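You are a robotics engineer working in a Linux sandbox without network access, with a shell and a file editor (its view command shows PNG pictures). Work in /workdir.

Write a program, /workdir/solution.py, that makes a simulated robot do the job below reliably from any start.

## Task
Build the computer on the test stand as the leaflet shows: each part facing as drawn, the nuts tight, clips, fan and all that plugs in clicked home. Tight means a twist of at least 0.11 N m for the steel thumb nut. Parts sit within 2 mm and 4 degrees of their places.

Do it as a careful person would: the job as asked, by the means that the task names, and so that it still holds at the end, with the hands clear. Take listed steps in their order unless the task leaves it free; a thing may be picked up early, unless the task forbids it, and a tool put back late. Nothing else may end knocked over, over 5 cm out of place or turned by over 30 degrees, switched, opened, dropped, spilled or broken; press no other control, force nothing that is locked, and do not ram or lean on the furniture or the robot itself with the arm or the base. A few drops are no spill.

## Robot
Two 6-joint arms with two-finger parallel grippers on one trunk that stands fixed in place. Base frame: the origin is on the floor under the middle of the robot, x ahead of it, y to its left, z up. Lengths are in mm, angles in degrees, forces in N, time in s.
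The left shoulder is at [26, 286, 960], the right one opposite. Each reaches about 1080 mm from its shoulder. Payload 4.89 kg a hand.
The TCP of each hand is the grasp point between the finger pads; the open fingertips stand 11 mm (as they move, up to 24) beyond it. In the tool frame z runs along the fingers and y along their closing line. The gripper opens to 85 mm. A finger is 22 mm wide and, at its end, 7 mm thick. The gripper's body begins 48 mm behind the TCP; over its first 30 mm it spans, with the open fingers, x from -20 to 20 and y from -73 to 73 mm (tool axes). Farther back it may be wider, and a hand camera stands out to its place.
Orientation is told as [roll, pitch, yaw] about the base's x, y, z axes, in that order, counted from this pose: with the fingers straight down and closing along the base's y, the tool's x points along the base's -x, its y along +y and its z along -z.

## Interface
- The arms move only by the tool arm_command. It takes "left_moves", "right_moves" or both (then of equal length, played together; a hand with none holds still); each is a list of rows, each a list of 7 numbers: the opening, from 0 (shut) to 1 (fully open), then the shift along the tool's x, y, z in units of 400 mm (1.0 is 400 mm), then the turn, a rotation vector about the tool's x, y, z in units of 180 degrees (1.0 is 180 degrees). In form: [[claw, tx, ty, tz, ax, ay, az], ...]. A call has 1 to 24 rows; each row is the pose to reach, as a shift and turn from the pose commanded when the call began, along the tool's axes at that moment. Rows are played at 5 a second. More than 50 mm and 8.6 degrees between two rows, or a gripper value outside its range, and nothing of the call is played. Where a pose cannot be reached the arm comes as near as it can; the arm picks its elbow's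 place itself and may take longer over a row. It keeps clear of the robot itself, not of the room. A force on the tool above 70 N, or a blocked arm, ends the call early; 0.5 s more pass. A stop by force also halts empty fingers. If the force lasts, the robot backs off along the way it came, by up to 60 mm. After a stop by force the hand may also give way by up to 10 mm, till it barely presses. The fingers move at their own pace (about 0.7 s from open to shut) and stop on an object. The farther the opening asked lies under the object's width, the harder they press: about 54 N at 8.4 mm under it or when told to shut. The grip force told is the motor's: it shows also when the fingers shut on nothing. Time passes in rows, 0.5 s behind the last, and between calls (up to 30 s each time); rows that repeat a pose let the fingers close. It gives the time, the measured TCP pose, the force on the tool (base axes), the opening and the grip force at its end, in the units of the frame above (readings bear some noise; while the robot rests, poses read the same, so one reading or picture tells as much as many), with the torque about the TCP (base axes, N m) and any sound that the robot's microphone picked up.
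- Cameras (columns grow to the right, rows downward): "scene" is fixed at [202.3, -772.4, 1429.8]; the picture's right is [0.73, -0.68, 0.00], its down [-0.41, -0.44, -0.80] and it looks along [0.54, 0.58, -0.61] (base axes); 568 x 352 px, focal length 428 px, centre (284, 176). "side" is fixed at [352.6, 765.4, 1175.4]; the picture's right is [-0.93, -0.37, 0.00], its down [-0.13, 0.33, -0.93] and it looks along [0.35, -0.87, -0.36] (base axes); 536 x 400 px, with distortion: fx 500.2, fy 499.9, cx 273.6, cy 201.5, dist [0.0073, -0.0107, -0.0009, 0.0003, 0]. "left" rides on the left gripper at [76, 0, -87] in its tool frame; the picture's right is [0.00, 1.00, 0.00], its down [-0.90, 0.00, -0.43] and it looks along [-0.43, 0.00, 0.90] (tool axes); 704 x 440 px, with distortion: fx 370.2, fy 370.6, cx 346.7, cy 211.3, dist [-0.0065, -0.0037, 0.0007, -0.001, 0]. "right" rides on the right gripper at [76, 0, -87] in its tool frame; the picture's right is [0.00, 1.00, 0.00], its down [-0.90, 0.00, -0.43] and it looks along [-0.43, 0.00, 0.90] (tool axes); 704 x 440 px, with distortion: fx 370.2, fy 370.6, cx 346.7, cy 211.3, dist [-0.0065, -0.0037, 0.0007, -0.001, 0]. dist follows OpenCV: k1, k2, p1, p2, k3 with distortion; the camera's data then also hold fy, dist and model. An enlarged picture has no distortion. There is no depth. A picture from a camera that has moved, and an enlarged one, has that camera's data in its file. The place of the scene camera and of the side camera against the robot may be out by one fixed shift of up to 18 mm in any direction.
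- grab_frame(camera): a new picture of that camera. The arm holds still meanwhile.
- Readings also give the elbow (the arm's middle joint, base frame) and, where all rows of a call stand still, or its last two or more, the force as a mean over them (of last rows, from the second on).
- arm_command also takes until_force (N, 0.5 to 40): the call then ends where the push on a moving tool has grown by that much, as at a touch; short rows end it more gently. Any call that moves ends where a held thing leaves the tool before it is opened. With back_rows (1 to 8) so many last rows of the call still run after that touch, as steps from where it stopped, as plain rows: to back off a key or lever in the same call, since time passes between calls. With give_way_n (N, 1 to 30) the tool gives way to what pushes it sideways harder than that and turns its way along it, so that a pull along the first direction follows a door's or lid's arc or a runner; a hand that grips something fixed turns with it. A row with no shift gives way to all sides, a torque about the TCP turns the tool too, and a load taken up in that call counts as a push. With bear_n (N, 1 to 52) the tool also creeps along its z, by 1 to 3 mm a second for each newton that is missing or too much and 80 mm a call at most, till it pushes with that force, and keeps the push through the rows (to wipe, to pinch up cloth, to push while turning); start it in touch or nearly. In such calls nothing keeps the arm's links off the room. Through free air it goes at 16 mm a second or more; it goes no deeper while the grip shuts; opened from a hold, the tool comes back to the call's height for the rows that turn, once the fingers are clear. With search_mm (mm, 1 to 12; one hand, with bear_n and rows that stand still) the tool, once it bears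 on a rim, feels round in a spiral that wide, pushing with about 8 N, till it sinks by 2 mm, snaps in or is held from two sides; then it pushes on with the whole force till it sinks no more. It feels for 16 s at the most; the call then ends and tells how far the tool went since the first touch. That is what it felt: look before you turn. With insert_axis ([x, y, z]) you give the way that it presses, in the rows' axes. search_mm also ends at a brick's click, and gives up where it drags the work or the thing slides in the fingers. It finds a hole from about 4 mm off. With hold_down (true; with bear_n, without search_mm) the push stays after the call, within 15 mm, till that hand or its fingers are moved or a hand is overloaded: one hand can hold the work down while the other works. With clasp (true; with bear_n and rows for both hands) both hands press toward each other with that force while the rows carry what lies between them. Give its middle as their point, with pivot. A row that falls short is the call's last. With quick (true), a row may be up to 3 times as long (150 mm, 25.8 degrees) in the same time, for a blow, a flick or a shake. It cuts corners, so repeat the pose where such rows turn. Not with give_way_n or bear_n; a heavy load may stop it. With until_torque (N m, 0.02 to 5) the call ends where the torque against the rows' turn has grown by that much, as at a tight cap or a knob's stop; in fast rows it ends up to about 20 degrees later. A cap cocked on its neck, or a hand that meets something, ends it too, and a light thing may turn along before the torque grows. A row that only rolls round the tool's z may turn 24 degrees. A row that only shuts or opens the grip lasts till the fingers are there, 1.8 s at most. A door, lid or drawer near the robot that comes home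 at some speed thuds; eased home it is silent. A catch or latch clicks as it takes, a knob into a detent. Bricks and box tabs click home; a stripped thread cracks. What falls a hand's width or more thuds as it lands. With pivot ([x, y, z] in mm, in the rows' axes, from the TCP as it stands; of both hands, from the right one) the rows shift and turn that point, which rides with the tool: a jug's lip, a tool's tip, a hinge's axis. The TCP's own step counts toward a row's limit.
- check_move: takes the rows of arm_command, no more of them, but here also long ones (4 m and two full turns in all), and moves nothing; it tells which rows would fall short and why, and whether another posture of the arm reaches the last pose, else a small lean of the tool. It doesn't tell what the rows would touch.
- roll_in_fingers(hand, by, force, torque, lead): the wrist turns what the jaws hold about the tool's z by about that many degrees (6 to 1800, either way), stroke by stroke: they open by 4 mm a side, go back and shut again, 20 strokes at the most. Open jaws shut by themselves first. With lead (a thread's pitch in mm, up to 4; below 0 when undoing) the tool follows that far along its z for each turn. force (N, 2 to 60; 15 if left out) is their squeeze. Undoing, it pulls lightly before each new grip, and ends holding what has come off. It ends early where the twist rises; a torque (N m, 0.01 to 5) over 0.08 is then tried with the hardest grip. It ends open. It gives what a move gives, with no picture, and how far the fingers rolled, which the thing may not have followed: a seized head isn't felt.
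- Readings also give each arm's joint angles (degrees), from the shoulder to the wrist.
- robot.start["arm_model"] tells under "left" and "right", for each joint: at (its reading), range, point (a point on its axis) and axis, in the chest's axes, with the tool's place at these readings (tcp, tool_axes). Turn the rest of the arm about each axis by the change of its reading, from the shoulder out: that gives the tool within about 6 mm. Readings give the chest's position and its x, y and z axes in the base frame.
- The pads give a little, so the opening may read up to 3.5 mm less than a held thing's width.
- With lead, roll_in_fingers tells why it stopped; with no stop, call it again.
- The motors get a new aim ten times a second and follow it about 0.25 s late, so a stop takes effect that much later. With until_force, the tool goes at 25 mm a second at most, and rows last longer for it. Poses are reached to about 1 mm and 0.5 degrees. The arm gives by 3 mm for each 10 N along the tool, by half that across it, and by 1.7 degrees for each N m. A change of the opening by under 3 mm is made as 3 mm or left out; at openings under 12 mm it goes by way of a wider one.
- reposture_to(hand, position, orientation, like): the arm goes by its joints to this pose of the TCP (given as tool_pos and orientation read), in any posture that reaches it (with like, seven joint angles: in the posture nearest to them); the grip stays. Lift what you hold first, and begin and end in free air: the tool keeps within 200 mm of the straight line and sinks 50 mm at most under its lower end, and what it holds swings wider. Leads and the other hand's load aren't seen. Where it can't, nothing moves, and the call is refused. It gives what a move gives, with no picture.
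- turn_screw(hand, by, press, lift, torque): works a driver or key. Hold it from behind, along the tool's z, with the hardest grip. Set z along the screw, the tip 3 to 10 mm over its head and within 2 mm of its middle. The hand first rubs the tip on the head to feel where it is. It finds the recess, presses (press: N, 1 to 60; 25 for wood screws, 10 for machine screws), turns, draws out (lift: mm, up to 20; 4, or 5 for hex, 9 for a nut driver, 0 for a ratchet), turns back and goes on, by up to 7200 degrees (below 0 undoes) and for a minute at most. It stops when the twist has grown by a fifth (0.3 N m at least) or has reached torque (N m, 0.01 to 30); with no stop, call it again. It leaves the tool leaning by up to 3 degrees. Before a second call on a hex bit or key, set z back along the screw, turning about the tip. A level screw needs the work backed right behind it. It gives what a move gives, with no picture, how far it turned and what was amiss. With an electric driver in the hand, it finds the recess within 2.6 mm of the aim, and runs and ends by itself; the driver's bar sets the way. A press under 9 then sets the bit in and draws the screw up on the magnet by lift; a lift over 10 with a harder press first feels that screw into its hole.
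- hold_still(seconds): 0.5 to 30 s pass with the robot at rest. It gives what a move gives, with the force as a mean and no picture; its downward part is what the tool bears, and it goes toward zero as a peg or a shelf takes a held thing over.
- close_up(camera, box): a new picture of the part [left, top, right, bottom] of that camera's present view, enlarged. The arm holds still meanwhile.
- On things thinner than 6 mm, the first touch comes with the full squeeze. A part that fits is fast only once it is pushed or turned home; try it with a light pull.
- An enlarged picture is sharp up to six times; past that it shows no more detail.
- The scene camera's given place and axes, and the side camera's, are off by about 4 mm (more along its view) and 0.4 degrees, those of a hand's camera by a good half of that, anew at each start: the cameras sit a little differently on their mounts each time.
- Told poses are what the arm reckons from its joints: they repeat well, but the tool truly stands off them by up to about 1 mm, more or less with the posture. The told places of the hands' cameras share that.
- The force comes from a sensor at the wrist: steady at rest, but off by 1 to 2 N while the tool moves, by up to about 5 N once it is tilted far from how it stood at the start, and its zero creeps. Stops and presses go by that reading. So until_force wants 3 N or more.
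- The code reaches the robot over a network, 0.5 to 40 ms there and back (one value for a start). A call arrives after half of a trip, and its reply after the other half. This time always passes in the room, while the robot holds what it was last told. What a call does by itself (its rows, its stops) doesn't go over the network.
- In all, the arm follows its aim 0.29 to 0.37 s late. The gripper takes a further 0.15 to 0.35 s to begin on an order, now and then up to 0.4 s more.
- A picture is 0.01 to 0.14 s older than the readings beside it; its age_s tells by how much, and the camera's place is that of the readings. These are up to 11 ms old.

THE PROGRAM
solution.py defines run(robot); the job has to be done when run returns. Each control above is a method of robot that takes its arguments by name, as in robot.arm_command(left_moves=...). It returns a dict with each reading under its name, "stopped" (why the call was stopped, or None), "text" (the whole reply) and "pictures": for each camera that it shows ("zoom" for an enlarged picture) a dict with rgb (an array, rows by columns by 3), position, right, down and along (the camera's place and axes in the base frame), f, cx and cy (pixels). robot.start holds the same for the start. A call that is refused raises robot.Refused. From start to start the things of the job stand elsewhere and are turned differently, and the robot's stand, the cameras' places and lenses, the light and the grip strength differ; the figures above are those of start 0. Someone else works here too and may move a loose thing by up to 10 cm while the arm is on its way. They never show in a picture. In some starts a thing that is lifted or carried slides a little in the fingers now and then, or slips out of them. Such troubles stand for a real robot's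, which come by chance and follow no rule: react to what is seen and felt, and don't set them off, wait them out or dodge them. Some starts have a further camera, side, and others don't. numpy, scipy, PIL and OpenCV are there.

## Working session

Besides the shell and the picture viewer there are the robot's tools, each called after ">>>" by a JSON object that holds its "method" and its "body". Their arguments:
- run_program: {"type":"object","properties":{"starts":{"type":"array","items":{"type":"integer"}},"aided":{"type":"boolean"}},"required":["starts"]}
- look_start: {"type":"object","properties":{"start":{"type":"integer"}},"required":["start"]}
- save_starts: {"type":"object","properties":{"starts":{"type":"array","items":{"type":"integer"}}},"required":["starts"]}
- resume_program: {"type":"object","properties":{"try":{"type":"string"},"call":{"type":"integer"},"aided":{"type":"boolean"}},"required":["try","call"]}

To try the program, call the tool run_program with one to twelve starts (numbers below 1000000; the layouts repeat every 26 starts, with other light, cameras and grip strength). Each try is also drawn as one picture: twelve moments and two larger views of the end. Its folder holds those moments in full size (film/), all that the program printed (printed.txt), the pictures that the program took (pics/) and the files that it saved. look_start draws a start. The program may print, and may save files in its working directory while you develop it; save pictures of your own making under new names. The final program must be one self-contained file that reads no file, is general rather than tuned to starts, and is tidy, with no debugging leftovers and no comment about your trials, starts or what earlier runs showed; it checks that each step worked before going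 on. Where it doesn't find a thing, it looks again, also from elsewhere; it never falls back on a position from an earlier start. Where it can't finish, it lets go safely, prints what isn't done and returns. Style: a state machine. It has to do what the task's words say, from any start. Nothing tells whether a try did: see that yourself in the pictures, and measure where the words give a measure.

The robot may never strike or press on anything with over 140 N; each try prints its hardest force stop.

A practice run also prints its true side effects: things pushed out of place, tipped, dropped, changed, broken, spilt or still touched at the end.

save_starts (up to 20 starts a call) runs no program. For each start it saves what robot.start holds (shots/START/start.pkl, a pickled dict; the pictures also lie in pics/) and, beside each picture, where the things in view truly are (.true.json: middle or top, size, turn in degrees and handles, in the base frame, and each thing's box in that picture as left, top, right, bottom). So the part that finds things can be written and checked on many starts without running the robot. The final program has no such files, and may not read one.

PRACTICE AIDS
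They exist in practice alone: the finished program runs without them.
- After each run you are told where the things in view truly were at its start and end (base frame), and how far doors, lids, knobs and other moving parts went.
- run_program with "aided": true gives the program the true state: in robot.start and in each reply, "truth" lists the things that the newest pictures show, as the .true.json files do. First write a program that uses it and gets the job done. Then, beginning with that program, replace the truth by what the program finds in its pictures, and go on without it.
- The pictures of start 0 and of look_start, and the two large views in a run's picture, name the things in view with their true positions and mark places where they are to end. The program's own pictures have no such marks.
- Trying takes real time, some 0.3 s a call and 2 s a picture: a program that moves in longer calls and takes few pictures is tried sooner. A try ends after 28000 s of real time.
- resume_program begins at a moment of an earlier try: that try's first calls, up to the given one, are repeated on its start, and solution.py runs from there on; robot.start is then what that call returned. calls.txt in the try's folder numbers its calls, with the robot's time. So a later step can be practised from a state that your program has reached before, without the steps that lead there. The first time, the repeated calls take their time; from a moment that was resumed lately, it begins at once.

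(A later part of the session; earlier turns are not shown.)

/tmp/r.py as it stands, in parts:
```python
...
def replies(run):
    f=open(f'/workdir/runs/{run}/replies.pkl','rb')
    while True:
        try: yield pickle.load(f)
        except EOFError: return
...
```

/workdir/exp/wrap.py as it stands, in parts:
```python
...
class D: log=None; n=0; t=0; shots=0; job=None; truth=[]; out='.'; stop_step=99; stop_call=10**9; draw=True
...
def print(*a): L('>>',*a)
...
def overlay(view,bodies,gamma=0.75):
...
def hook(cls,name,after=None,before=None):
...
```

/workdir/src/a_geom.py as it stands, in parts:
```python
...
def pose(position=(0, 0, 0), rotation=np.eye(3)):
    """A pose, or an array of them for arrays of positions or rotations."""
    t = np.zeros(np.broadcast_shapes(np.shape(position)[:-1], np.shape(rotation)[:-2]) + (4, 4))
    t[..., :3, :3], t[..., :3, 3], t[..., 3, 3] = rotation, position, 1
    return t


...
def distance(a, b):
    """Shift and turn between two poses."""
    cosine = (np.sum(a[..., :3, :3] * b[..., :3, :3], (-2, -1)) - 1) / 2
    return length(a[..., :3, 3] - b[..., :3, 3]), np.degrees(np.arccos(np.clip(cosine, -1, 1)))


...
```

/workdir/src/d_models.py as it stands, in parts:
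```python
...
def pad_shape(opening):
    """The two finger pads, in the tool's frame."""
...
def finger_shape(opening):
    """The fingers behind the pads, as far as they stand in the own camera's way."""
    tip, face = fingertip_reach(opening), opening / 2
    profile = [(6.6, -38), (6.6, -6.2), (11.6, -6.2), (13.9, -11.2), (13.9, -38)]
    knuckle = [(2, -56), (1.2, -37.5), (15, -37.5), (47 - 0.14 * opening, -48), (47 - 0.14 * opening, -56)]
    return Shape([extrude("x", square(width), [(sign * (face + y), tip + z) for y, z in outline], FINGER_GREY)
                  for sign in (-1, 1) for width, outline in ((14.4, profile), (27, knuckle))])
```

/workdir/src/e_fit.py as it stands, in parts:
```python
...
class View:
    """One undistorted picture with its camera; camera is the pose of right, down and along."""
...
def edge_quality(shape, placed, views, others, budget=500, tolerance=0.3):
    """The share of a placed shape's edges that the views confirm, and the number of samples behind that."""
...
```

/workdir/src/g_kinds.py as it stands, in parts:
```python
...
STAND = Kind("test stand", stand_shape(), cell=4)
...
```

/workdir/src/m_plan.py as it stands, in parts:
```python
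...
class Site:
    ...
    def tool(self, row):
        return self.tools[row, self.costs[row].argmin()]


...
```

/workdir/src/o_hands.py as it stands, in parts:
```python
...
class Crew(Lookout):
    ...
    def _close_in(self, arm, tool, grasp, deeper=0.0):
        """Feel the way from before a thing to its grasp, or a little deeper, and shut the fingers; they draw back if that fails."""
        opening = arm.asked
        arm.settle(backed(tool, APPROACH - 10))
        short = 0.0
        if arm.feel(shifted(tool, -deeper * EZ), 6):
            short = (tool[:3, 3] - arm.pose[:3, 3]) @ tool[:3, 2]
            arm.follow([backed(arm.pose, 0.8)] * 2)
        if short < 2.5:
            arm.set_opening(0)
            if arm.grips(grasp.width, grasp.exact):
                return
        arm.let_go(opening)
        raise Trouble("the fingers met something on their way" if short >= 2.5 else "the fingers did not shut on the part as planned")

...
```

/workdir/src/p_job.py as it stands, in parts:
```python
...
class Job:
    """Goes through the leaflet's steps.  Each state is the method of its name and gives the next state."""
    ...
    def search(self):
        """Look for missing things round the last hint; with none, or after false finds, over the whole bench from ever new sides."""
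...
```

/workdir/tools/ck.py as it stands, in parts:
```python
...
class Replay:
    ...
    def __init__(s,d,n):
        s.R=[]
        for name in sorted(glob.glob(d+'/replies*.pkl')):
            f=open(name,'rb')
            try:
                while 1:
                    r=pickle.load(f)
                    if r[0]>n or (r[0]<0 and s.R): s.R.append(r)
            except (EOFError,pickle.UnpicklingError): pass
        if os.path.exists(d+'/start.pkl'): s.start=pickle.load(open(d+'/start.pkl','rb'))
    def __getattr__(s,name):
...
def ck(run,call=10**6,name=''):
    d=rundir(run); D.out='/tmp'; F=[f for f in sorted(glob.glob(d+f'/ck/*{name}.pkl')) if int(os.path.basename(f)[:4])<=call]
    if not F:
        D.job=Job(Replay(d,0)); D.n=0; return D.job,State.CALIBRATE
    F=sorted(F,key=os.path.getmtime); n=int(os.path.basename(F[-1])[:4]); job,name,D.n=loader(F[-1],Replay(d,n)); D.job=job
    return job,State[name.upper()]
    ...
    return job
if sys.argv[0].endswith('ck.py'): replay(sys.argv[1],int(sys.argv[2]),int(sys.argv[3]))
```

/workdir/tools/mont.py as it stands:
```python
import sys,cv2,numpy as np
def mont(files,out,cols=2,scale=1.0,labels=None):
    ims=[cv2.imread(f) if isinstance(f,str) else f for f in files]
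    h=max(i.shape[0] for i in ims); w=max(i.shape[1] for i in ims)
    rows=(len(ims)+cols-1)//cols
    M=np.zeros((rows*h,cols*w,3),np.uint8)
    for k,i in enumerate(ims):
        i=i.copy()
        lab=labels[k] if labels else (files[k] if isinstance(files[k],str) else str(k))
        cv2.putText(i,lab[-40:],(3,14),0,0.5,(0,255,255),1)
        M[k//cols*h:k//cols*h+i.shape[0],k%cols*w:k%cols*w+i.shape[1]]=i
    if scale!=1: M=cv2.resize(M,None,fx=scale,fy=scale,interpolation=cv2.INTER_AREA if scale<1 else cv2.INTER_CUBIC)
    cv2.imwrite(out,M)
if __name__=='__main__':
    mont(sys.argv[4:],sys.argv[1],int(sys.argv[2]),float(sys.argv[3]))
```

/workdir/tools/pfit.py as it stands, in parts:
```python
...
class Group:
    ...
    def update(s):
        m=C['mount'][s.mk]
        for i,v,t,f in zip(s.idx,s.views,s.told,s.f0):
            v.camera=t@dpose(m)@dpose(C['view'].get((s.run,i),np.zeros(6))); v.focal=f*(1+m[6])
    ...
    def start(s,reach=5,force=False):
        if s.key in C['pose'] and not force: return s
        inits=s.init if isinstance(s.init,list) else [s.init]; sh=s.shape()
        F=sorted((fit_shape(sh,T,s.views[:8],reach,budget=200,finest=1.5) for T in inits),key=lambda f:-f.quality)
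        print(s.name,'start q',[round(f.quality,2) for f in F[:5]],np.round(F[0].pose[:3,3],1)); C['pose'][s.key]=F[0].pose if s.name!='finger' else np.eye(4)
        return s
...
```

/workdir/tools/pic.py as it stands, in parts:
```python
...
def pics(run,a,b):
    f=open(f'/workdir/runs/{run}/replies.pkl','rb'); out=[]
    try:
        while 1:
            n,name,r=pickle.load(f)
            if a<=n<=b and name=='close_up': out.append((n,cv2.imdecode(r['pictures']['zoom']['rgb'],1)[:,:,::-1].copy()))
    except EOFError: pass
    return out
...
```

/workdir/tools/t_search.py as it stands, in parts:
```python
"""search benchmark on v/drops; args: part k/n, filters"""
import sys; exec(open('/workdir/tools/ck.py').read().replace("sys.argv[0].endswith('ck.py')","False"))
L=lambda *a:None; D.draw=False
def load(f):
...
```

View /tmp/m.png

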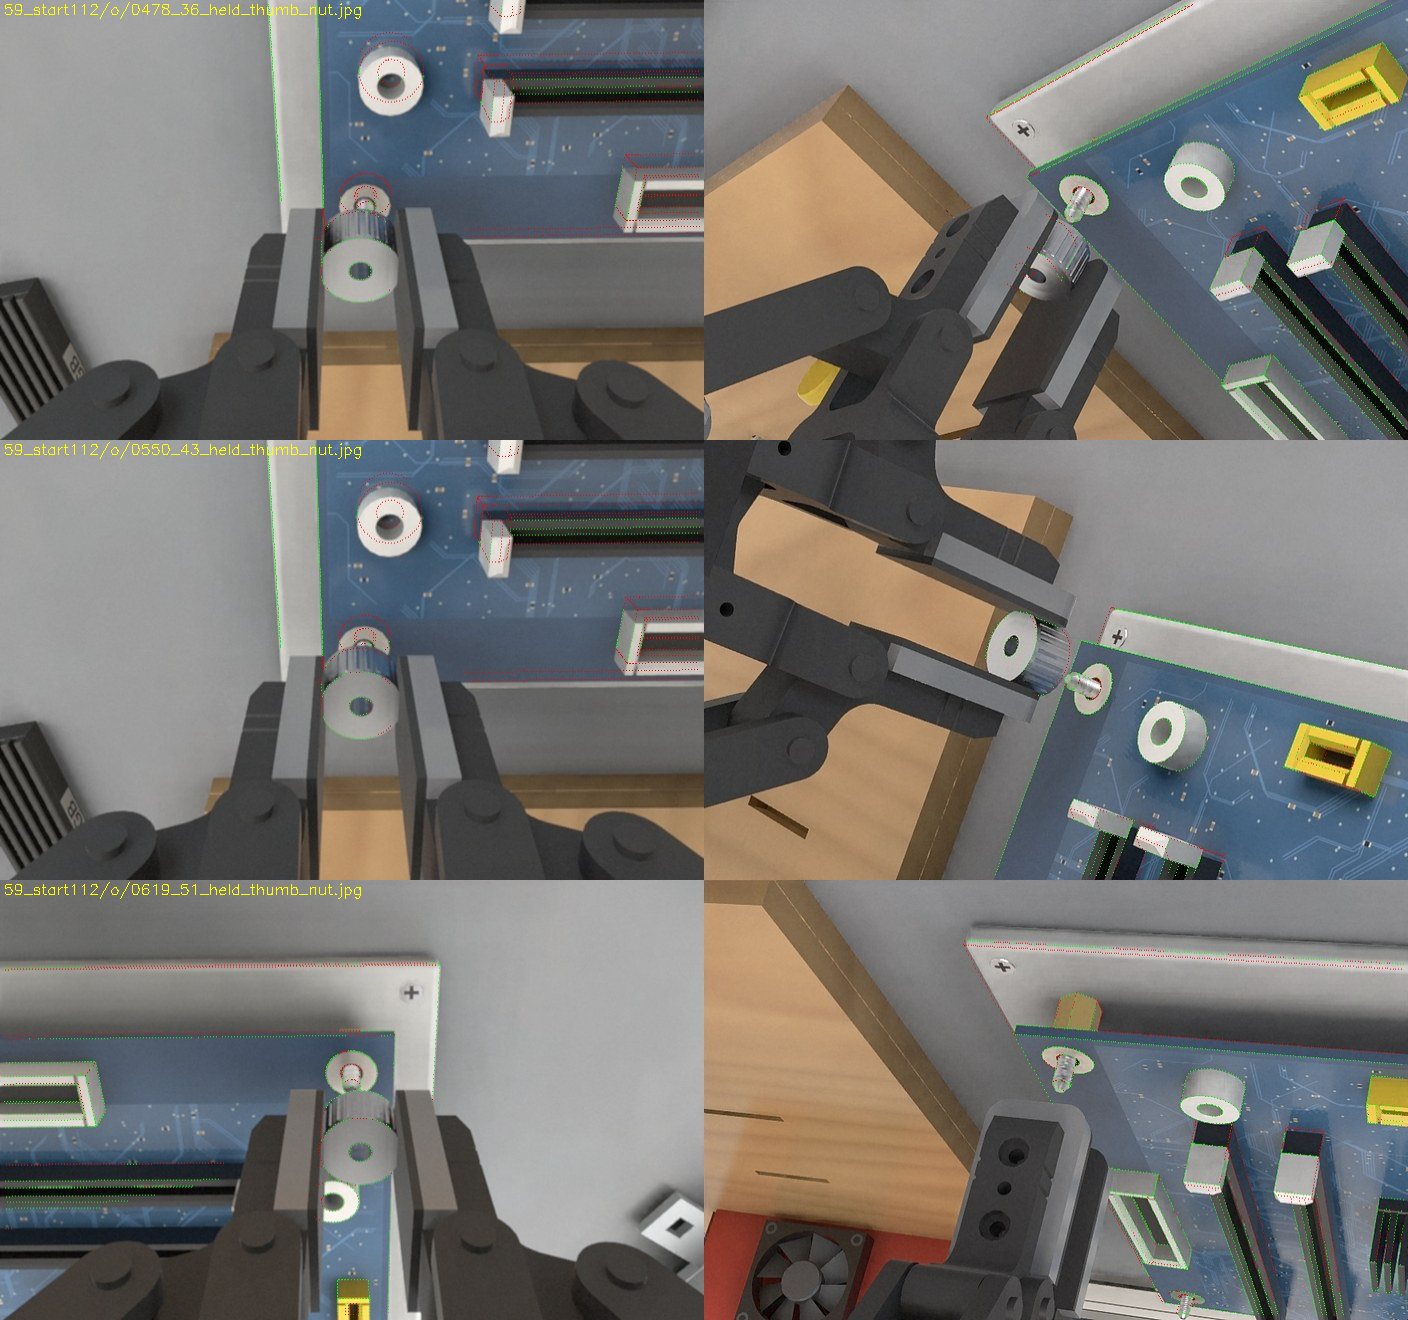

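```bash
cd /workdir; cat src/l_calib.py; head -12 runs/059_start112/log.txt | cut -c1-220; python - <<'E'
import re,glob,numpy as np
for f in sorted(glob.glob('runs/05[0-9]_*/log.txt')+glob.glob('runs/04[5-9]_*/log.txt')):
    ys={'l':[],'r':[]}; arm=None; reg=[]; cal=[]
    for l in open(f):
        m=re.match(r'\[\d+\] INSERT .*cpu=\d+ ([lr])',l)
        if m: arm=m[1]
        elif re.match(r'\[\d+\] [A-Z_]+ ',l) and 'STOP' not in l and 'TXT' not in l: arm=None
        m=re.search(r'held (\d) ([\d.]+) change in tool \[(.*?)\]',l)
        if m and arm: ys[arm].append(float(m[3].split()[1]))
        m=re.search(r'register \[(.*?)\]',l)
        if m: reg.append(np.linalg.norm([float(x) for x in m[1].split()]))
        m=re.search(r'calib (\w+) (\d) (\[.*?\])(\[.*?\])',l)
        if m: cal.append(m[1][0]+m[2]+re.sub(r'\s+',' ',m[3]+m[4]))
    if len(reg)>20: print(f[5:-8],'y',[round(float(np.median(v)),1) if v else None for v in ys.values()],'reg med/p95',np.round(np.percentile(reg,[50,95]),1),*cal)
E
```

```text
# ----------------------------------------------------------------------------
# Calibrating a hand's camera.
# ----------------------------------------------------------------------------

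def calibrate(arm, pad_views, stand_views, stand, reaches):
    """Find the camera's true mount from pictures of the own finger pads and of the stand.  Gives the stand's pose."""
    shape = stand_shape()
    loose = np.r_[[4.0] * 3, [0.5] * 3, [20.0] * 3, 0.05, 0.05, 5.0]
    for reach in reaches:
        terms = []
        for view in pad_views + stand_views:
            view.camera = view.tool @ arm.mount
            if view in stand_views:
                samples = EdgeSamples(shape, stand, view, reach)
            else:
                bare = View(view.rgb, view.focal, view.centre, view.camera, view.gain)
                samples = EdgeSamples(*view.blockers[0], bare, reach / 2, view.blockers[1:])
            if samples.count > 3:
                of_camera = -samples.jacobian(view.position) @ np.kron(np.eye(2), view.camera[:3, :3])
                terms.append((samples, np.hstack([of_camera, samples.jacobian(stand[:3, 3]) * (view in stand_views)])))
        so_far = inverse(arm.told_mount) @ arm.mount
        lean = rot_vector(rot_between(EZ, stand[:3, 2]))
        bias = -np.r_[so_far[:3, 3], rot_vector(so_far), 0, 0, 0, lean] / loose ** 2
        change = anneal(terms, np.diag(loose ** -2.0), bias, 0.6 * reach)
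        arm.mount = arm.mount @ pose(change[:3], rot_from_vector(change[3:6]))
        stand = moved(stand, change[6:], stand[:3, 3])
    for view in pad_views + stand_views:
        view.camera = view.tool @ arm.mount
    return stand
[0] CALIBRATE  step 0 t=0 cpu=1 
[27]   calib left 3 [-0.9  1.8 -6.2][-0.1  0.4  0.1] stand [ 865.2 -118.9  740.5][  0.  -0. -90.] gain [132. 132. 138.]
[39]   calib right 3 [-0.7  1.8 -0.1][ 0.7 -0.5  1.2] stand [ 863.9 -119.3  740.7][ -0.    0.  -91.3] gain [128. 131. 135.]
[39]   stand [ 864.5 -119.1  740.6][  0.    0.  -90.7] leaflet [ -2.3 131.3   0.7][59.4 -0.8 -1. ]
[39] SURVEY  step 0 t=70 cpu=3 
[81]   discovered [('mainboard', 0.45, [-248, 6, 30]), ('rack', 0.27, [277, -3, 10]), ('block', 0.84, [-283, -162, 7]), ('graphics card', 0.33, [234, 80, 39]), ('network card', 0.51, [22, 40, 11]), ('diagnostic card', 0.
[81]   discovered [] missing []
[81]   discovered [] missing []
[81] CHOOSE  step 0 t=151 cpu=33 
[85]   relocate graphics card True 0.47 [232.   82.6  16.4][ 2.3  0.3 -0.7] moved [-2.6  3.3  6. ] err 
[85] CHOOSE graphics card step 0 t=187 cpu=35 
[89]   relocate diagnostic card True 0.53 [ 281.5 -209.2    8.8][ 90.7   3.2 -96.9] moved [ 2.8 -0.5  1.3] err 
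049_start54 y [0.1, 0.1] reg med/p95 [1.2 2.1] l3[-0.8 1.3 0.1][0.1 0.3 0. ] r3[ 3.4 2.7 -5.3][ 0.4 -0. 0.2]
049_start56 y [0.2, 0.0] reg med/p95 [1.1 1.6] l3[0.1 0.6 2.9][-0.2 -0.1 0.1] r3[ 1.4 -2. 4.9][-0.3 0.2 0. ]
049_start58 y [-0.1, 0.0] reg med/p95 [1.2 1.8] l3[-1.4 -1.5 -1. ][-0.1 0.2 -0.2] r3[-2.1 4.2 0.3][-0.4 0.3 -0. ]
049_start60 y [0.0, 0.0] reg med/p95 [1.  1.9] l3[-0.6 -0.6 -3.4][-0. -0.1 -0. ] r3[-2.4 2.1 2.6][0.1 0.2 0.2]
049_start61 y [-0.2, None] reg med/p95 [0.9 1.7] l3[1.9 0.6 3.7][-0.1 -0.2 0.2] r3[-0.6 -2.4 -4.2][-0.2 -0.3 0.1]
049_start62 y [0.0, 0.0] reg med/p95 [1.1 1.8] l3[ 1.7 -1.5 -1.3][ 0.1 -0.2 -0.2] r3[-1.7 0.7 2.1][-0.5 0. -0. ]
049_start63 y [-0.6, 0.0] reg med/p95 [1.2 2. ] l3[-1.8 -2.1 -3.7][-0.4 0. 0.1] r3[-1.3 0.4 1.4][0.1 0.2 0.2]
049_start64 y [0.0, -0.1] reg med/p95 [1.  1.8] l3[-0.1 -0.5 -3.2][-0. 0.3 0. ] r3[ 0.2 0.7 -1.4][ 0.2 0.1 -0.2]
049_start65 y [-0.1, 0.0] reg med/p95 [1.3 2.8] l3[ 0.3 0.3 -1.2][-0.4 -0. -0. ] r3[-3.4 -1.1 0.4][-0.3 0.4 -0.1]
050_start66 y [-0.1, 0.0] reg med/p95 [1.2 1.9] l3[-0.2 -0.7 -0.2][-0.2 -0.3 0.2] r3[ 1.6 -2.2 -3.4][-0.4 0.2 0.3]
050_start67 y [-0.1, -0.1] reg med/p95 [1.4 2.6] l3[ 0.6 3.9 -0.4][ 0. -0. -0.2] r3[ 0.6 2.6 -4.3][ 0.1 -0.1 -0.3]
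050_start68 y [0.2, 0.1] reg med/p95 [1.1 2.1] l3[ 0.2 -0.4 -5.2][-0.1 0.1 -0.2] r3[-1.3 -2.4 -2. ][-0.4 0.3 -0.3]
050_start69 y [-0.2, 0.1] reg med/p95 [1.7 2.4] l3[1.1 2.1 2.6][0.1 0.3 0. ] r3[-1.2 -0.3 2.4][-0.4 0.2 -0.1]
050_start71 y [0.1, -0.1] reg med/p95 [1.1 2. ] l3[-3.2 2.5 1.4][0.1 0.1 0. ] r3[1.2 2.3 5.6][ 0.3 -0. -0.2]
050_start76 y [-0.2, -0.1] reg med/p95 [1.4 2.2] l3[ 1.9 2.9 -0.7][-0.1 -0.1 -0.1] r3[-3. -0.9 -4.5][-0.3 0.4 -0.1]
050_start81 y [-0.1, 0.0] reg med/p95 [0.7 1.6] l3[2.3 0.3 2.4][-0. 0.1 -0.1] r3[-2. 1.6 -2.6][-0.3 0.1 0.1]
050_start82 y [-0.2, -0.1] reg med/p95 [1.1 1.7] l3[ 2.3 0.1 -3.8][ 0.1 0.1 -0.2] r3[-0.6 -1.7 -2.1][-0.3 -0. -0. ]
050_start83 y [0.0, 0.0] reg med/p95 [1.  1.9] l3[ 0.4 2.2 -5.2][ 0.2 0.5 -0.3] r3[ 1.8 0.5 -4.5][-0.6 -0.1 0. ]
050_start85 y [-0.1, -0.1] reg med/p95 [1.1 2.1] l3[ 1.1 1.3 -1.6][-0.1 0.1 0.2] r3[3.2 4.3 1.2][-0.4 -0.1 -0.1]
055_start86 y [-0.1, -0.2] reg med/p95 [1.4 2.5] l3[-1. -0.6 -2.4][-0. -0. 0.] r3[ 0.1 -0.2 0.1][-0.3 0.1 -0. ]
055_start93 y [0.1, -0.2] reg med/p95 [1.1 1.8] l3[-1.4 -2.1 0.3][ 0. 0.1 -0.1] r3[ 3.2 2.8 -2.4][ 0.1 -0.2 -0.1]
055_start94 y [0.0, 0.0] reg med/p95 [1.  1.6] l3[ 2.6 2.6 -2. ][0.1 0.5 0.2] r3[ 1.8 -1.9 -1. ][-0.5 -0.2 0. ]
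055_start95 y [-0.2, 0.0] reg med/p95 [1.4 2.5] l3[-1.2 1.9 -3.4][-0.1 0.2 0.2] r3[ 0.4 0.5 -1.8][ 0. -0.2 0. ]
056_start100 y [0.0, 0.1] reg med/p95 [1.4 2.3] l3[-1. -1.9 -0.3][-0.4 0.1 -0.2] r3[0.6 1.6 3.3][ 0.1 0.4 -0.3]
056_start101 y [0.0, -0.1] reg med/p95 [0.9 1.5] l3[-1.6 1.2 1.7][-0.1 0.2 0. ] r3[-1.6 -0.6 0.7][-0.4 0.2 0.3]
056_start102 y [-0.1, -0.1] reg med/p95 [0.9 1.9] l3[-1.2 0.1 -0.5][ 0.1 -0. 0.1] r3[ 3.9 -0.7 -0.3][-0.1 -0.1 -0.1]
056_start103 y [0.1, 0.1] reg med/p95 [1.3 2.6] l3[-0.9 0.6 -6.8][-0.1 0.2 0.1] r3[ 0.2 0.8 -2.7][0.1 0.6 0.1]
056_start105 y [0.0, 0.0] reg med/p95 [0.8 1.6] l3[-1.1 2.8 0.6][ 0. -0.1 -0.2] r3[ 0.5 -0.3 -7.5][-0.1 0.2 -0.1]
056_start96 y [-0.1, 0.0] reg med/p95 [0.9 1.6] l3[ 1.1 -0.5 0.1][ 0.1 -0. -0.1] r3[-0.9 -1.6 -3.2][-0.4 0.2 -0.1]
056_start97 y [-0.1, 0.0] reg med/p95 [1.3 2.2] l3[-1. 1.5 -2.3][-0.3 0. 0.1] r3[-3.8 0.2 -2.6][-0.4 0.1 0.3]
056_start98 y [0.0, 0.1] reg med/p95 [1.6 2.5] l3[-0.1 0.5 0.1][-0.3 0.1 0.1] r3[-1.5 4.6 3.1][0.2 0.2 0. ]
056_start99 y [0.2, -0.1] reg med/p95 [1.5 2.4] l3[-1.1 -0.5 -1.5][ 0. 0.3 -0.1] r3[ 2.4 2.7 -0.5][-0.1 0. 0.1]
059_start110 y [-0.2, 0.0] reg med/p95 [1.3 2.3] l3[ 1.2 1.1 -0. ][-0.2 0.2 -0.1] r3[-0.4 -1.2 3. ][-0.2 -0.1 -0.5]
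059_start112 y [0.0, 1.4] reg med/p95 [1.9 2.6] l3[-0.9 1.8 -6.2][-0.1 0.4 0.1] r3[-0.7 1.8 -0.1][ 0.7 -0.5 1.2]
059_start70 y [0.1, -0.1] reg med/p95 [0.9 2.3] l3[ 0.1 -0.5 3.8][-0.2 0.1 -0.2] r3[ 3.6 -2.5 -3.3][ 0.2 0. -0. ]
059_start72 y [-0.1, -0.1] reg med/p95 [1.3 2.1] l3[1. 0.5 0.7][-0.2 0.3 0. ] r3[1.6 0.2 1.5][0.2 0.1 0.3]
059_start73 y [0.1, 0.0] reg med/p95 [0.8 1.4] l3[-1.4 -0.8 -0.6][-0.2 0.2 0. ] r3[-0.3 1.9 -2.6][-0.4 0.2 -0.1]
059_start74 y [0.1, 0.1] reg med/p95 [1.5 2.5] l3[ 0.3 -1. -0.1][-0.1 0.2 -0.2] r3[ 0.4 -0.8 -1.1][ 0.1 0.2 -0.3]
059_start75 y [0.0, 0.1] reg med/p95 [1.  2.1] l3[-2.4 -1.7 0.7][-0.2 0.1 -0. ] r3[-1.1 -2.9 -0.8][-0.4 0.3 0.2]
059_start77 y [0.1, 0.1] reg med/p95 [0.8 1.3] l3[ 1.5 -0.6 -4.2][-0.6 0. 0.2] r3[-1.6 2.4 0.8][-0.3 0.4 0.1]
059_start78 y [0.0, 0.1] reg med/p95 [1.4 2.3] l3[-1.9 -0. 3.2][-0. 0.1 -0.2] r3[-2.2 0.3 2.2][-0.3 0.1 -0.1]
059_start79 y [-0.1, -0.1] reg med/p95 [1.4 2.3] l3[-0.9 1.6 4.6][-0.3 0.1 0.1] r3[1. 3.2 2.5][0.1 0. 0. ]
```

```bash
cd /workdir; export OMP_NUM_THREADS=1; cat > /tmp/cal_dump.py <<'E'
exec(open('/workdir/tools/ck.py').read().replace("sys.argv[0].endswith","False and sys.argv[0].endswith"))
L=lambda *a:None
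D.draw=False
class Short(Replay):
    def __init__(s,d):
        s.R=[]; f=open(d+'/replies.pkl','rb')
        for k in range(60): s.R.append(pickle.load(f))
        s.start=pickle.load(open(d+'/start.pkl','rb'))
def grab(d):
    job=D.job=Job(Short(d)); got=[]
    global calibrate
    raw=calibrate
    def spy(arm,pads,views,rough,reaches):
        got.append(dict(name=arm.name,told=arm.told_mount,rough=rough,first=job.scene.stand.pose.copy(),gain=arm.gain.copy(),
            pads=[(cv2.imencode('.png',v.rgb)[1],v.focal,v.centre,v.tool,op) for v,op in zip(pads,OPS[-2:])],views=[(cv2.imencode('.png',v.rgb)[1],v.focal,v.centre,v.tool,85.) for v in views]))
        r=raw(arm,pads,views,rough,reaches); got[-1].update(mount=arm.mount,stand=r); return r
    calibrate=spy
    try: job.calibrate()
    finally: calibrate=raw
    return got
OPS=[]
hook(Arm,'set_opening',lambda r,x,arm,o:OPS.append(arm.opening))
out={}
for d in sorted(glob.glob(W+'runs/05[569]_*')+glob.glob(W+'runs/049_*')+glob.glob(W+'runs/050_*')):
    if os.path.exists(d+'/start.pkl') and os.path.exists(d+'/replies.pkl'):
        try: out[os.path.basename(d)]=grab(d)
        except BaseException as e: print(d,repr(e))
pickle.dump(out,open('/tmp/cal.pkl','wb')); print(len(out))
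E
time python /tmp/cal_dump.py; grep -n "def stand_shape" -A16 src/d_models.py; sed -n 216,236p src/d_models.py
```

```text
45
95:def stand_shape():
96-    """The test stand; its origin lies on the bench under the middle of the four studs."""
97-    solids = [box(square(249.6), (-104.7, 104.2), (4.8, 6), PLATE), box((-122, -118), (-14, 69), (6, 52), ORANGE)]
98-    for hole in BOARD_HOLES:
99-        solids += [cylinder("z", (6, 18), hole, 10, BRASS, sides=6), cylinder("z", (18, 26.6), hole, 4.05, STEEL),
100-                   cylinder("z", (26.6, 28.1), hole, 4.05, STEEL, 2)]
101-    return Shape(solids)
102-
103-
104-def nut_shape():
105-    return Shape([cylinder("z", (0, 10), (0, 0), 16.1, STEEL), cylinder("z", (-0.03, 10.03), (0, 0), 4.4, HOLE, sides=16)])
106-
107-
108-def processor_shape():
109-    return Shape([box(square(37.5), square(37.5), (0, 1.3), CHIP_GREEN),
110-                  box(square(33.1), square(33.1), (1.3, 4.6), WHITE),
111-                  extrude("z", decal(4.6), [(-15.9, -15.9), (-3, -15.9), (-15.9, -3)], YELLOW)])
def pad_shape(opening):
    """The two finger pads, in the tool's frame."""
    tip, half, radius, length = fingertip_reach(opening), 10.95, 4.75, 37.35
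    arc = [(half - radius + radius * math.cos(a), tip - radius + radius * math.sin(a))
           for a in np.radians(np.linspace(0, 90, 7))]
    outline = [(half, tip - length)] + arc + [(-x, z) for x, z in arc[::-1]] + [(-half, tip - length)]
    face, rubber = opening / 2, 1.53
    solids = []
    for sign in (-1, 1):
        solids += [extrude("y", (sign * face, sign * (face + rubber)), outline, FINGER_GREY, True),
                   extrude("y", (sign * (face + rubber), sign * (face + 6.6)), outline, PAD_GREY, True)]
    return Shape(solids)


def finger_shape(opening):
    """The fingers behind the pads, as far as they stand in the own camera's way."""
    tip, face = fingertip_reach(opening), opening / 2
    profile = [(6.6, -38), (6.6, -6.2), (11.6, -6.2), (13.9, -11.2), (13.9, -38)]
    knuckle = [(2, -56), (1.2, -37.5), (15, -37.5), (47 - 0.14 * opening, -48), (47 - 0.14 * opening, -56)]
    return Shape([extrude("x", square(width), [(sign * (face + y), tip + z) for y, z in outline], FINGER_GREY)
                  for sign in (-1, 1) for width, outline in ((14.4, profile), (27, knuckle))])
real	1m29.652s
user	1m25.821s
sys	0m1.092s
```

```bash
cd /workdir; export OMP_NUM_THREADS=1; cat > /tmp/cal_lib.py <<'E'
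exec(open('/workdir/tools/ck.py').read().replace("sys.argv[0].endswith","False and sys.argv[0].endswith"))
L=lambda *a:None
C=pickle.load(open('/tmp/cal.pkl','rb'))
class A: pass
def load(c):
    a=A(); a.told_mount=a.mount=c['told']; a.name=c['name']
    def mk(im,f,ce,tool,op):
        v=View(cv2.imdecode(im,1),f,ce,tool@a.mount,c['gain']); v.tool=tool; v.blockers=[(pad_shape(op),tool),(finger_shape(op),tool)]; return v
    return a,[mk(*x) for x in c['pads']],[mk(*x) for x in c['views']]
def bare(v): return View(v.rgb,v.focal,v.centre,v.camera,v.gain)
def quality(pads,views,stand):
    return edge_quality(STAND.shape,stand,views,())[0],np.mean([edge_quality(*v.blockers[0],[bare(v)],v.blockers[1:])[0] for v in pads])
E
cat > /tmp/t6.py <<'E'
exec(open('/tmp/cal_lib.py').read())
for k,cs in C.items():
    t=''
    for c in cs:
        a,pads,views=load(c)
        for v in pads+views: v.camera=v.tool@c['mount']
        q=quality(pads,views,c['stand'])
        t+=f" | q {q[0]:.2f} {q[1]:.2f} rough {distance(c['rough'],c['stand'])[0]:4.1f} {distance(c['rough'],c['stand'])[1]:.1f}"
        if '112' in k and c['name']=='right':
            cv2.imwrite('/tmp/m.png',np.vstack([np.hstack([overlay(v,[(STAND.shape,c['stand'])]) for v in views[:2]]),np.hstack([overlay(views[2],[(STAND.shape,c['stand'])]),cv2.resize(overlay(bare(pads[0]),pads[0].blockers),(704,440))])]))
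    print(k,'diff',np.round(distance(cs[0]['stand'],cs[1]['stand']),1),t)
E
python /tmp/t6.py
```

```text
049_start54 diff [2.  0.1]  | q 0.93 0.95 rough  1.1 0.7 | q 0.93 0.99 rough  2.7 1.7
049_start56 diff [1.1 0.1]  | q 0.84 0.94 rough  3.2 1.6 | q 0.87 0.99 rough  5.2 0.8
049_start58 diff [0.8 0.1]  | q 0.92 0.97 rough  1.6 0.6 | q 0.88 0.99 rough  8.7 2.4
049_start59 diff [0.9 0.2]  | q 0.85 0.95 rough  1.3 0.4 | q 0.87 0.99 rough  2.1 0.7
049_start60 diff [0.8 0.1]  | q 0.87 0.97 rough  1.7 1.1 | q 0.86 0.99 rough  2.7 1.9
049_start61 diff [1.8 0.1]  | q 0.79 0.95 rough  2.6 1.4 | q 0.82 0.99 rough  4.1 0.3
049_start62 diff [1.7 0.1]  | q 0.91 0.97 rough  2.6 0.6 | q 0.89 0.99 rough  5.2 2.8
049_start63 diff [1.7 0.3]  | q 0.83 0.97 rough  1.8 1.6 | q 0.85 0.99 rough  0.7 0.6
049_start64 diff [1.2 0.1]  | q 0.90 0.98 rough  1.4 0.7 | q 0.90 0.99 rough  1.1 0.4
049_start65 diff [1.6 0.2]  | q 0.84 0.95 rough  4.1 0.8 | q 0.77 1.00 rough  1.4 0.4
050_start66 diff [0.8 0.1]  | q 0.80 0.97 rough  0.4 1.5 | q 0.71 0.99 rough  4.2 0.5
050_start67 diff [2.7 0.2]  | q 0.74 0.94 rough  5.2 1.3 | q 0.73 0.97 rough  4.1 0.3
050_start68 diff [2.5 0.1]  | q 0.89 0.99 rough  3.0 1.2 | q 0.82 1.00 rough  1.5 0.5
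050_start69 diff [1.6 0.1]  | q 0.90 0.97 rough  3.1 2.2 | q 0.84 0.98 rough  3.2 1.6
050_start71 diff [1.7 0.1]  | q 0.72 0.96 rough  2.8 0.7 | q 0.83 0.98 rough  4.2 1.9
050_start76 diff [3.  0.1]  | q 0.90 0.97 rough  5.3 1.2 | q 0.88 0.99 rough  3.1 0.5
050_start81 diff [0.9 0.1]  | q 0.92 0.96 rough  1.6 2.0 | q 0.90 0.99 rough  5.0 0.9
050_start82 diff [1.7 0.1]  | q 0.84 0.93 rough  0.8 1.4 | q 0.84 1.00 rough  1.7 0.4
050_start83 diff [1.3 0.1]  | q 0.80 0.98 rough  3.6 1.1 | q 0.75 0.99 rough  6.3 0.2
050_start85 diff [2.2 0.1]  | q 0.91 0.93 rough  3.5 0.3 | q 0.86 0.98 rough  9.3 2.3
055_start86 diff [2. 0.]  | q 0.90 0.95 rough  1.2 1.0 | q 0.91 0.99 rough  1.9 0.6
055_start92 diff [1.4 0.1]  | q 0.77 0.98 rough  3.7 1.4 | q 0.77 0.99 rough  3.4 0.6
055_start93 diff [1.3 0. ]  | q 0.78 0.97 rough  3.0 0.6 | q 0.74 0.99 rough  4.0 0.5
055_start94 diff [0.8 0.1]  | q 0.89 0.98 rough  4.8 4.2 | q 0.86 0.99 rough  1.4 0.2
055_start95 diff [2.6 0.2]  | q 0.90 0.96 rough  4.2 0.1 | q 0.83 0.99 rough  1.4 0.4
056_start100 diff [2.5 0.1]  | q 0.75 0.97 rough  0.6 0.6 | q 0.74 0.99 rough  2.3 2.5
056_start101 diff [1.1 0.2]  | q 0.90 0.98 rough  2.3 1.1 | q 0.83 0.99 rough  1.7 0.7
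056_start102 diff [1.6 0.1]  | q 0.88 0.96 rough  0.9 0.9 | q 0.86 0.99 rough  2.5 0.8
056_start103 diff [2.3 0.2]  | q 0.88 0.98 rough  4.6 1.0 | q 0.83 0.99 rough  4.2 1.1
056_start104 diff [1.9 0.2]  | q 0.92 0.98 rough  1.4 1.0 | q 0.81 0.99 rough  1.3 1.0
056_start105 diff [1.6 0.1]  | q 0.87 0.96 rough  3.7 1.3 | q 0.85 0.99 rough  4.4 2.1
056_start96 diff [1.1 0.1]  | q 0.89 0.98 rough  1.9 0.4 | q 0.84 1.00 rough  2.5 0.7
056_start97 diff [1.2 0.2]  | q 0.78 0.96 rough  5.5 0.8 | q 0.82 0.99 rough  4.5 0.8
056_start98 diff [2.3 0.2]  | q 0.90 0.97 rough  3.6 1.1 | q 0.87 0.97 rough  5.7 2.8
056_start99 diff [2.4 0. ]  | q 0.85 0.97 rough  0.9 0.6 | q 0.83 0.97 rough  5.1 0.8
059_start110 diff [1.6 0.1]  | q 0.89 0.97 rough  3.5 1.8 | q 0.91 1.00 rough  1.7 1.4Traceback (most recent call last):
  File "/tmp/t6.py", line 10, in <module>
    cv2.imwrite('/tmp/m.png',np.vstack([np.hstack([overlay(v,[(STAND.shape,c['stand'])]) for v in views[:2]]),np.hstack([overlay(views[2],[(STAND.shape,c['stand'])]),cv2.resize(overlay(bare(pads[0]),pads[0].blockers),(704,440))])]))
                                                                                                              ~~~~~~~~~^^^^^^^^^^^^^^^^^^^^^^^^^^^^^^^^^^^^^^^^^^^^^^^^^^^^^^^^^^^^^^^^^^^^^^^^^^^^^^^^^^^^^^^^^^^^^^^^^^^^^^^^^^^^^^
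    return _nx.concatenate(arrs, 1, dtype=dtype, casting=casting)
           ~~~~~~~~~~~~~~~^^^^^^^^^^^^^^^^^^^^^^^^^^^^^^^^^^^^^^^
ValueError: all the input array dimensions except for the concatenation axis must match exactly, but along dimension 0, the array at index 0 has size 442 and the array at index 1 has size 440
```

View /tmp/m.png

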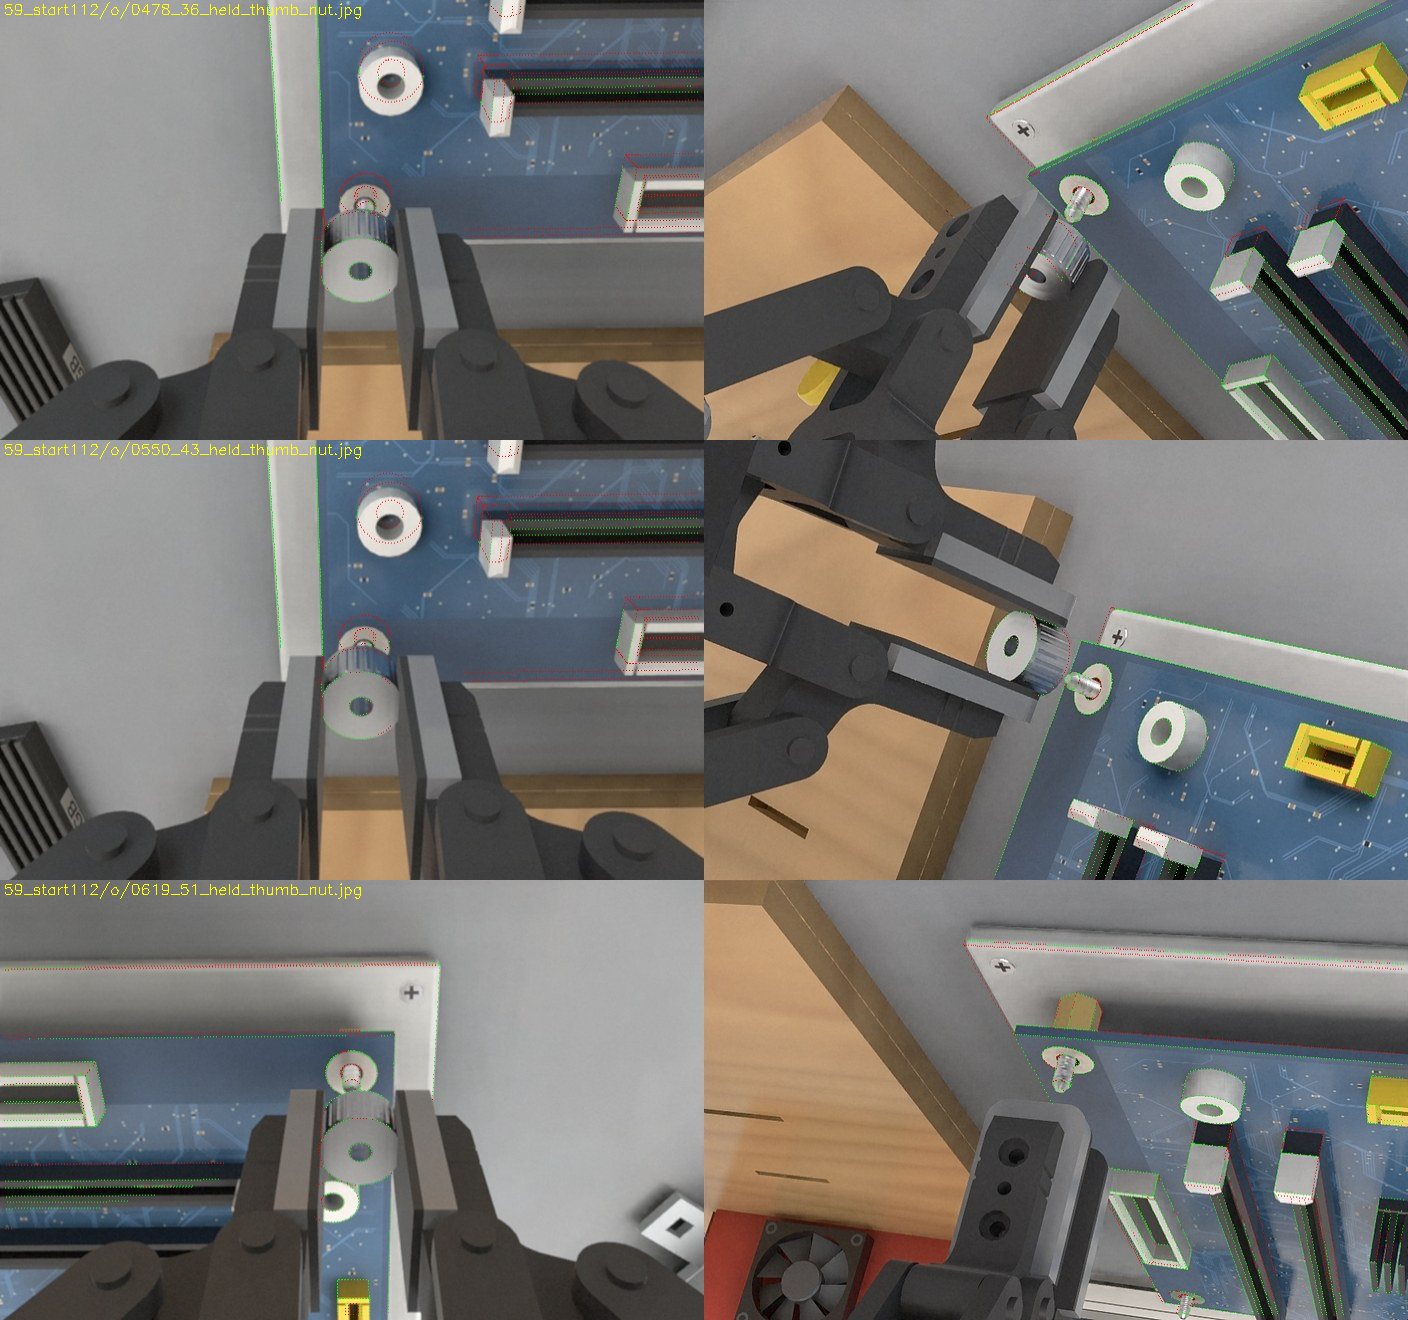

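```bash
cd /workdir; export OMP_NUM_THREADS=1; cat > /tmp/t6.py <<'E'
exec(open('/tmp/cal_lib.py').read())
R=lambda im:cv2.resize(im,(600,375))
for k,cs in C.items():
    if not k.startswith('059'): continue
    t=''
    for c in cs:
        a,pads,views=load(c)
        for v in pads+views: v.camera=v.tool@c['mount']
        q=quality(pads,views,c['stand'])
        t+=f" | q {q[0]:.2f} {q[1]:.2f} rough {distance(c['rough'],c['stand'])[0]:4.1f} {distance(c['rough'],c['stand'])[1]:.1f}"
        if '112' in k and c['name']=='right':
            cv2.imwrite('/tmp/m.png',np.hstack([R(overlay(bare(p),p.blockers)) for p in pads]))
    print(k,'diff',np.round(distance(cs[0]['stand'],cs[1]['stand']),1),t)
E
python /tmp/t6.py
```

```text
059_start110 diff [1.6 0.1]  | q 0.89 0.97 rough  3.5 1.8 | q 0.91 1.00 rough  1.7 1.4
059_start112 diff [1.3 1.4]  | q 0.89 0.98 rough  5.8 0.4 | q 0.83 0.35 rough  3.7 1.5
059_start70 diff [1.4 0.1]  | q 0.82 0.96 rough  2.2 1.4 | q 0.82 0.99 rough  6.2 1.3
059_start72 diff [1.1 0. ]  | q 0.85 0.92 rough  3.7 2.0 | q 0.91 1.00 rough  2.4 0.6
059_start73 diff [1.  0.1]  | q 0.77 0.94 rough  0.7 0.5 | q 0.81 0.99 rough  5.8 0.5
059_start74 diff [2.6 0.1]  | q 0.76 0.99 rough  0.3 0.7 | q 0.70 0.99 rough  1.9 0.8
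059_start75 diff [1.5 0.1]  | q 0.90 0.98 rough  1.1 1.2 | q 0.84 1.00 rough  0.9 0.5
059_start77 diff [0.8 0.1]  | q 0.87 0.98 rough  6.0 0.5 | q 0.76 0.99 rough  5.6 1.9
059_start78 diff [2.1 0.3]  | q 0.91 0.95 rough  1.8 1.1 | q 0.92 1.00 rough  3.1 2.2
059_start79 diff [0.5 0.2]  | q 0.88 0.95 rough  5.8 2.9 | q 0.87 0.99 rough  4.4 1.8
```

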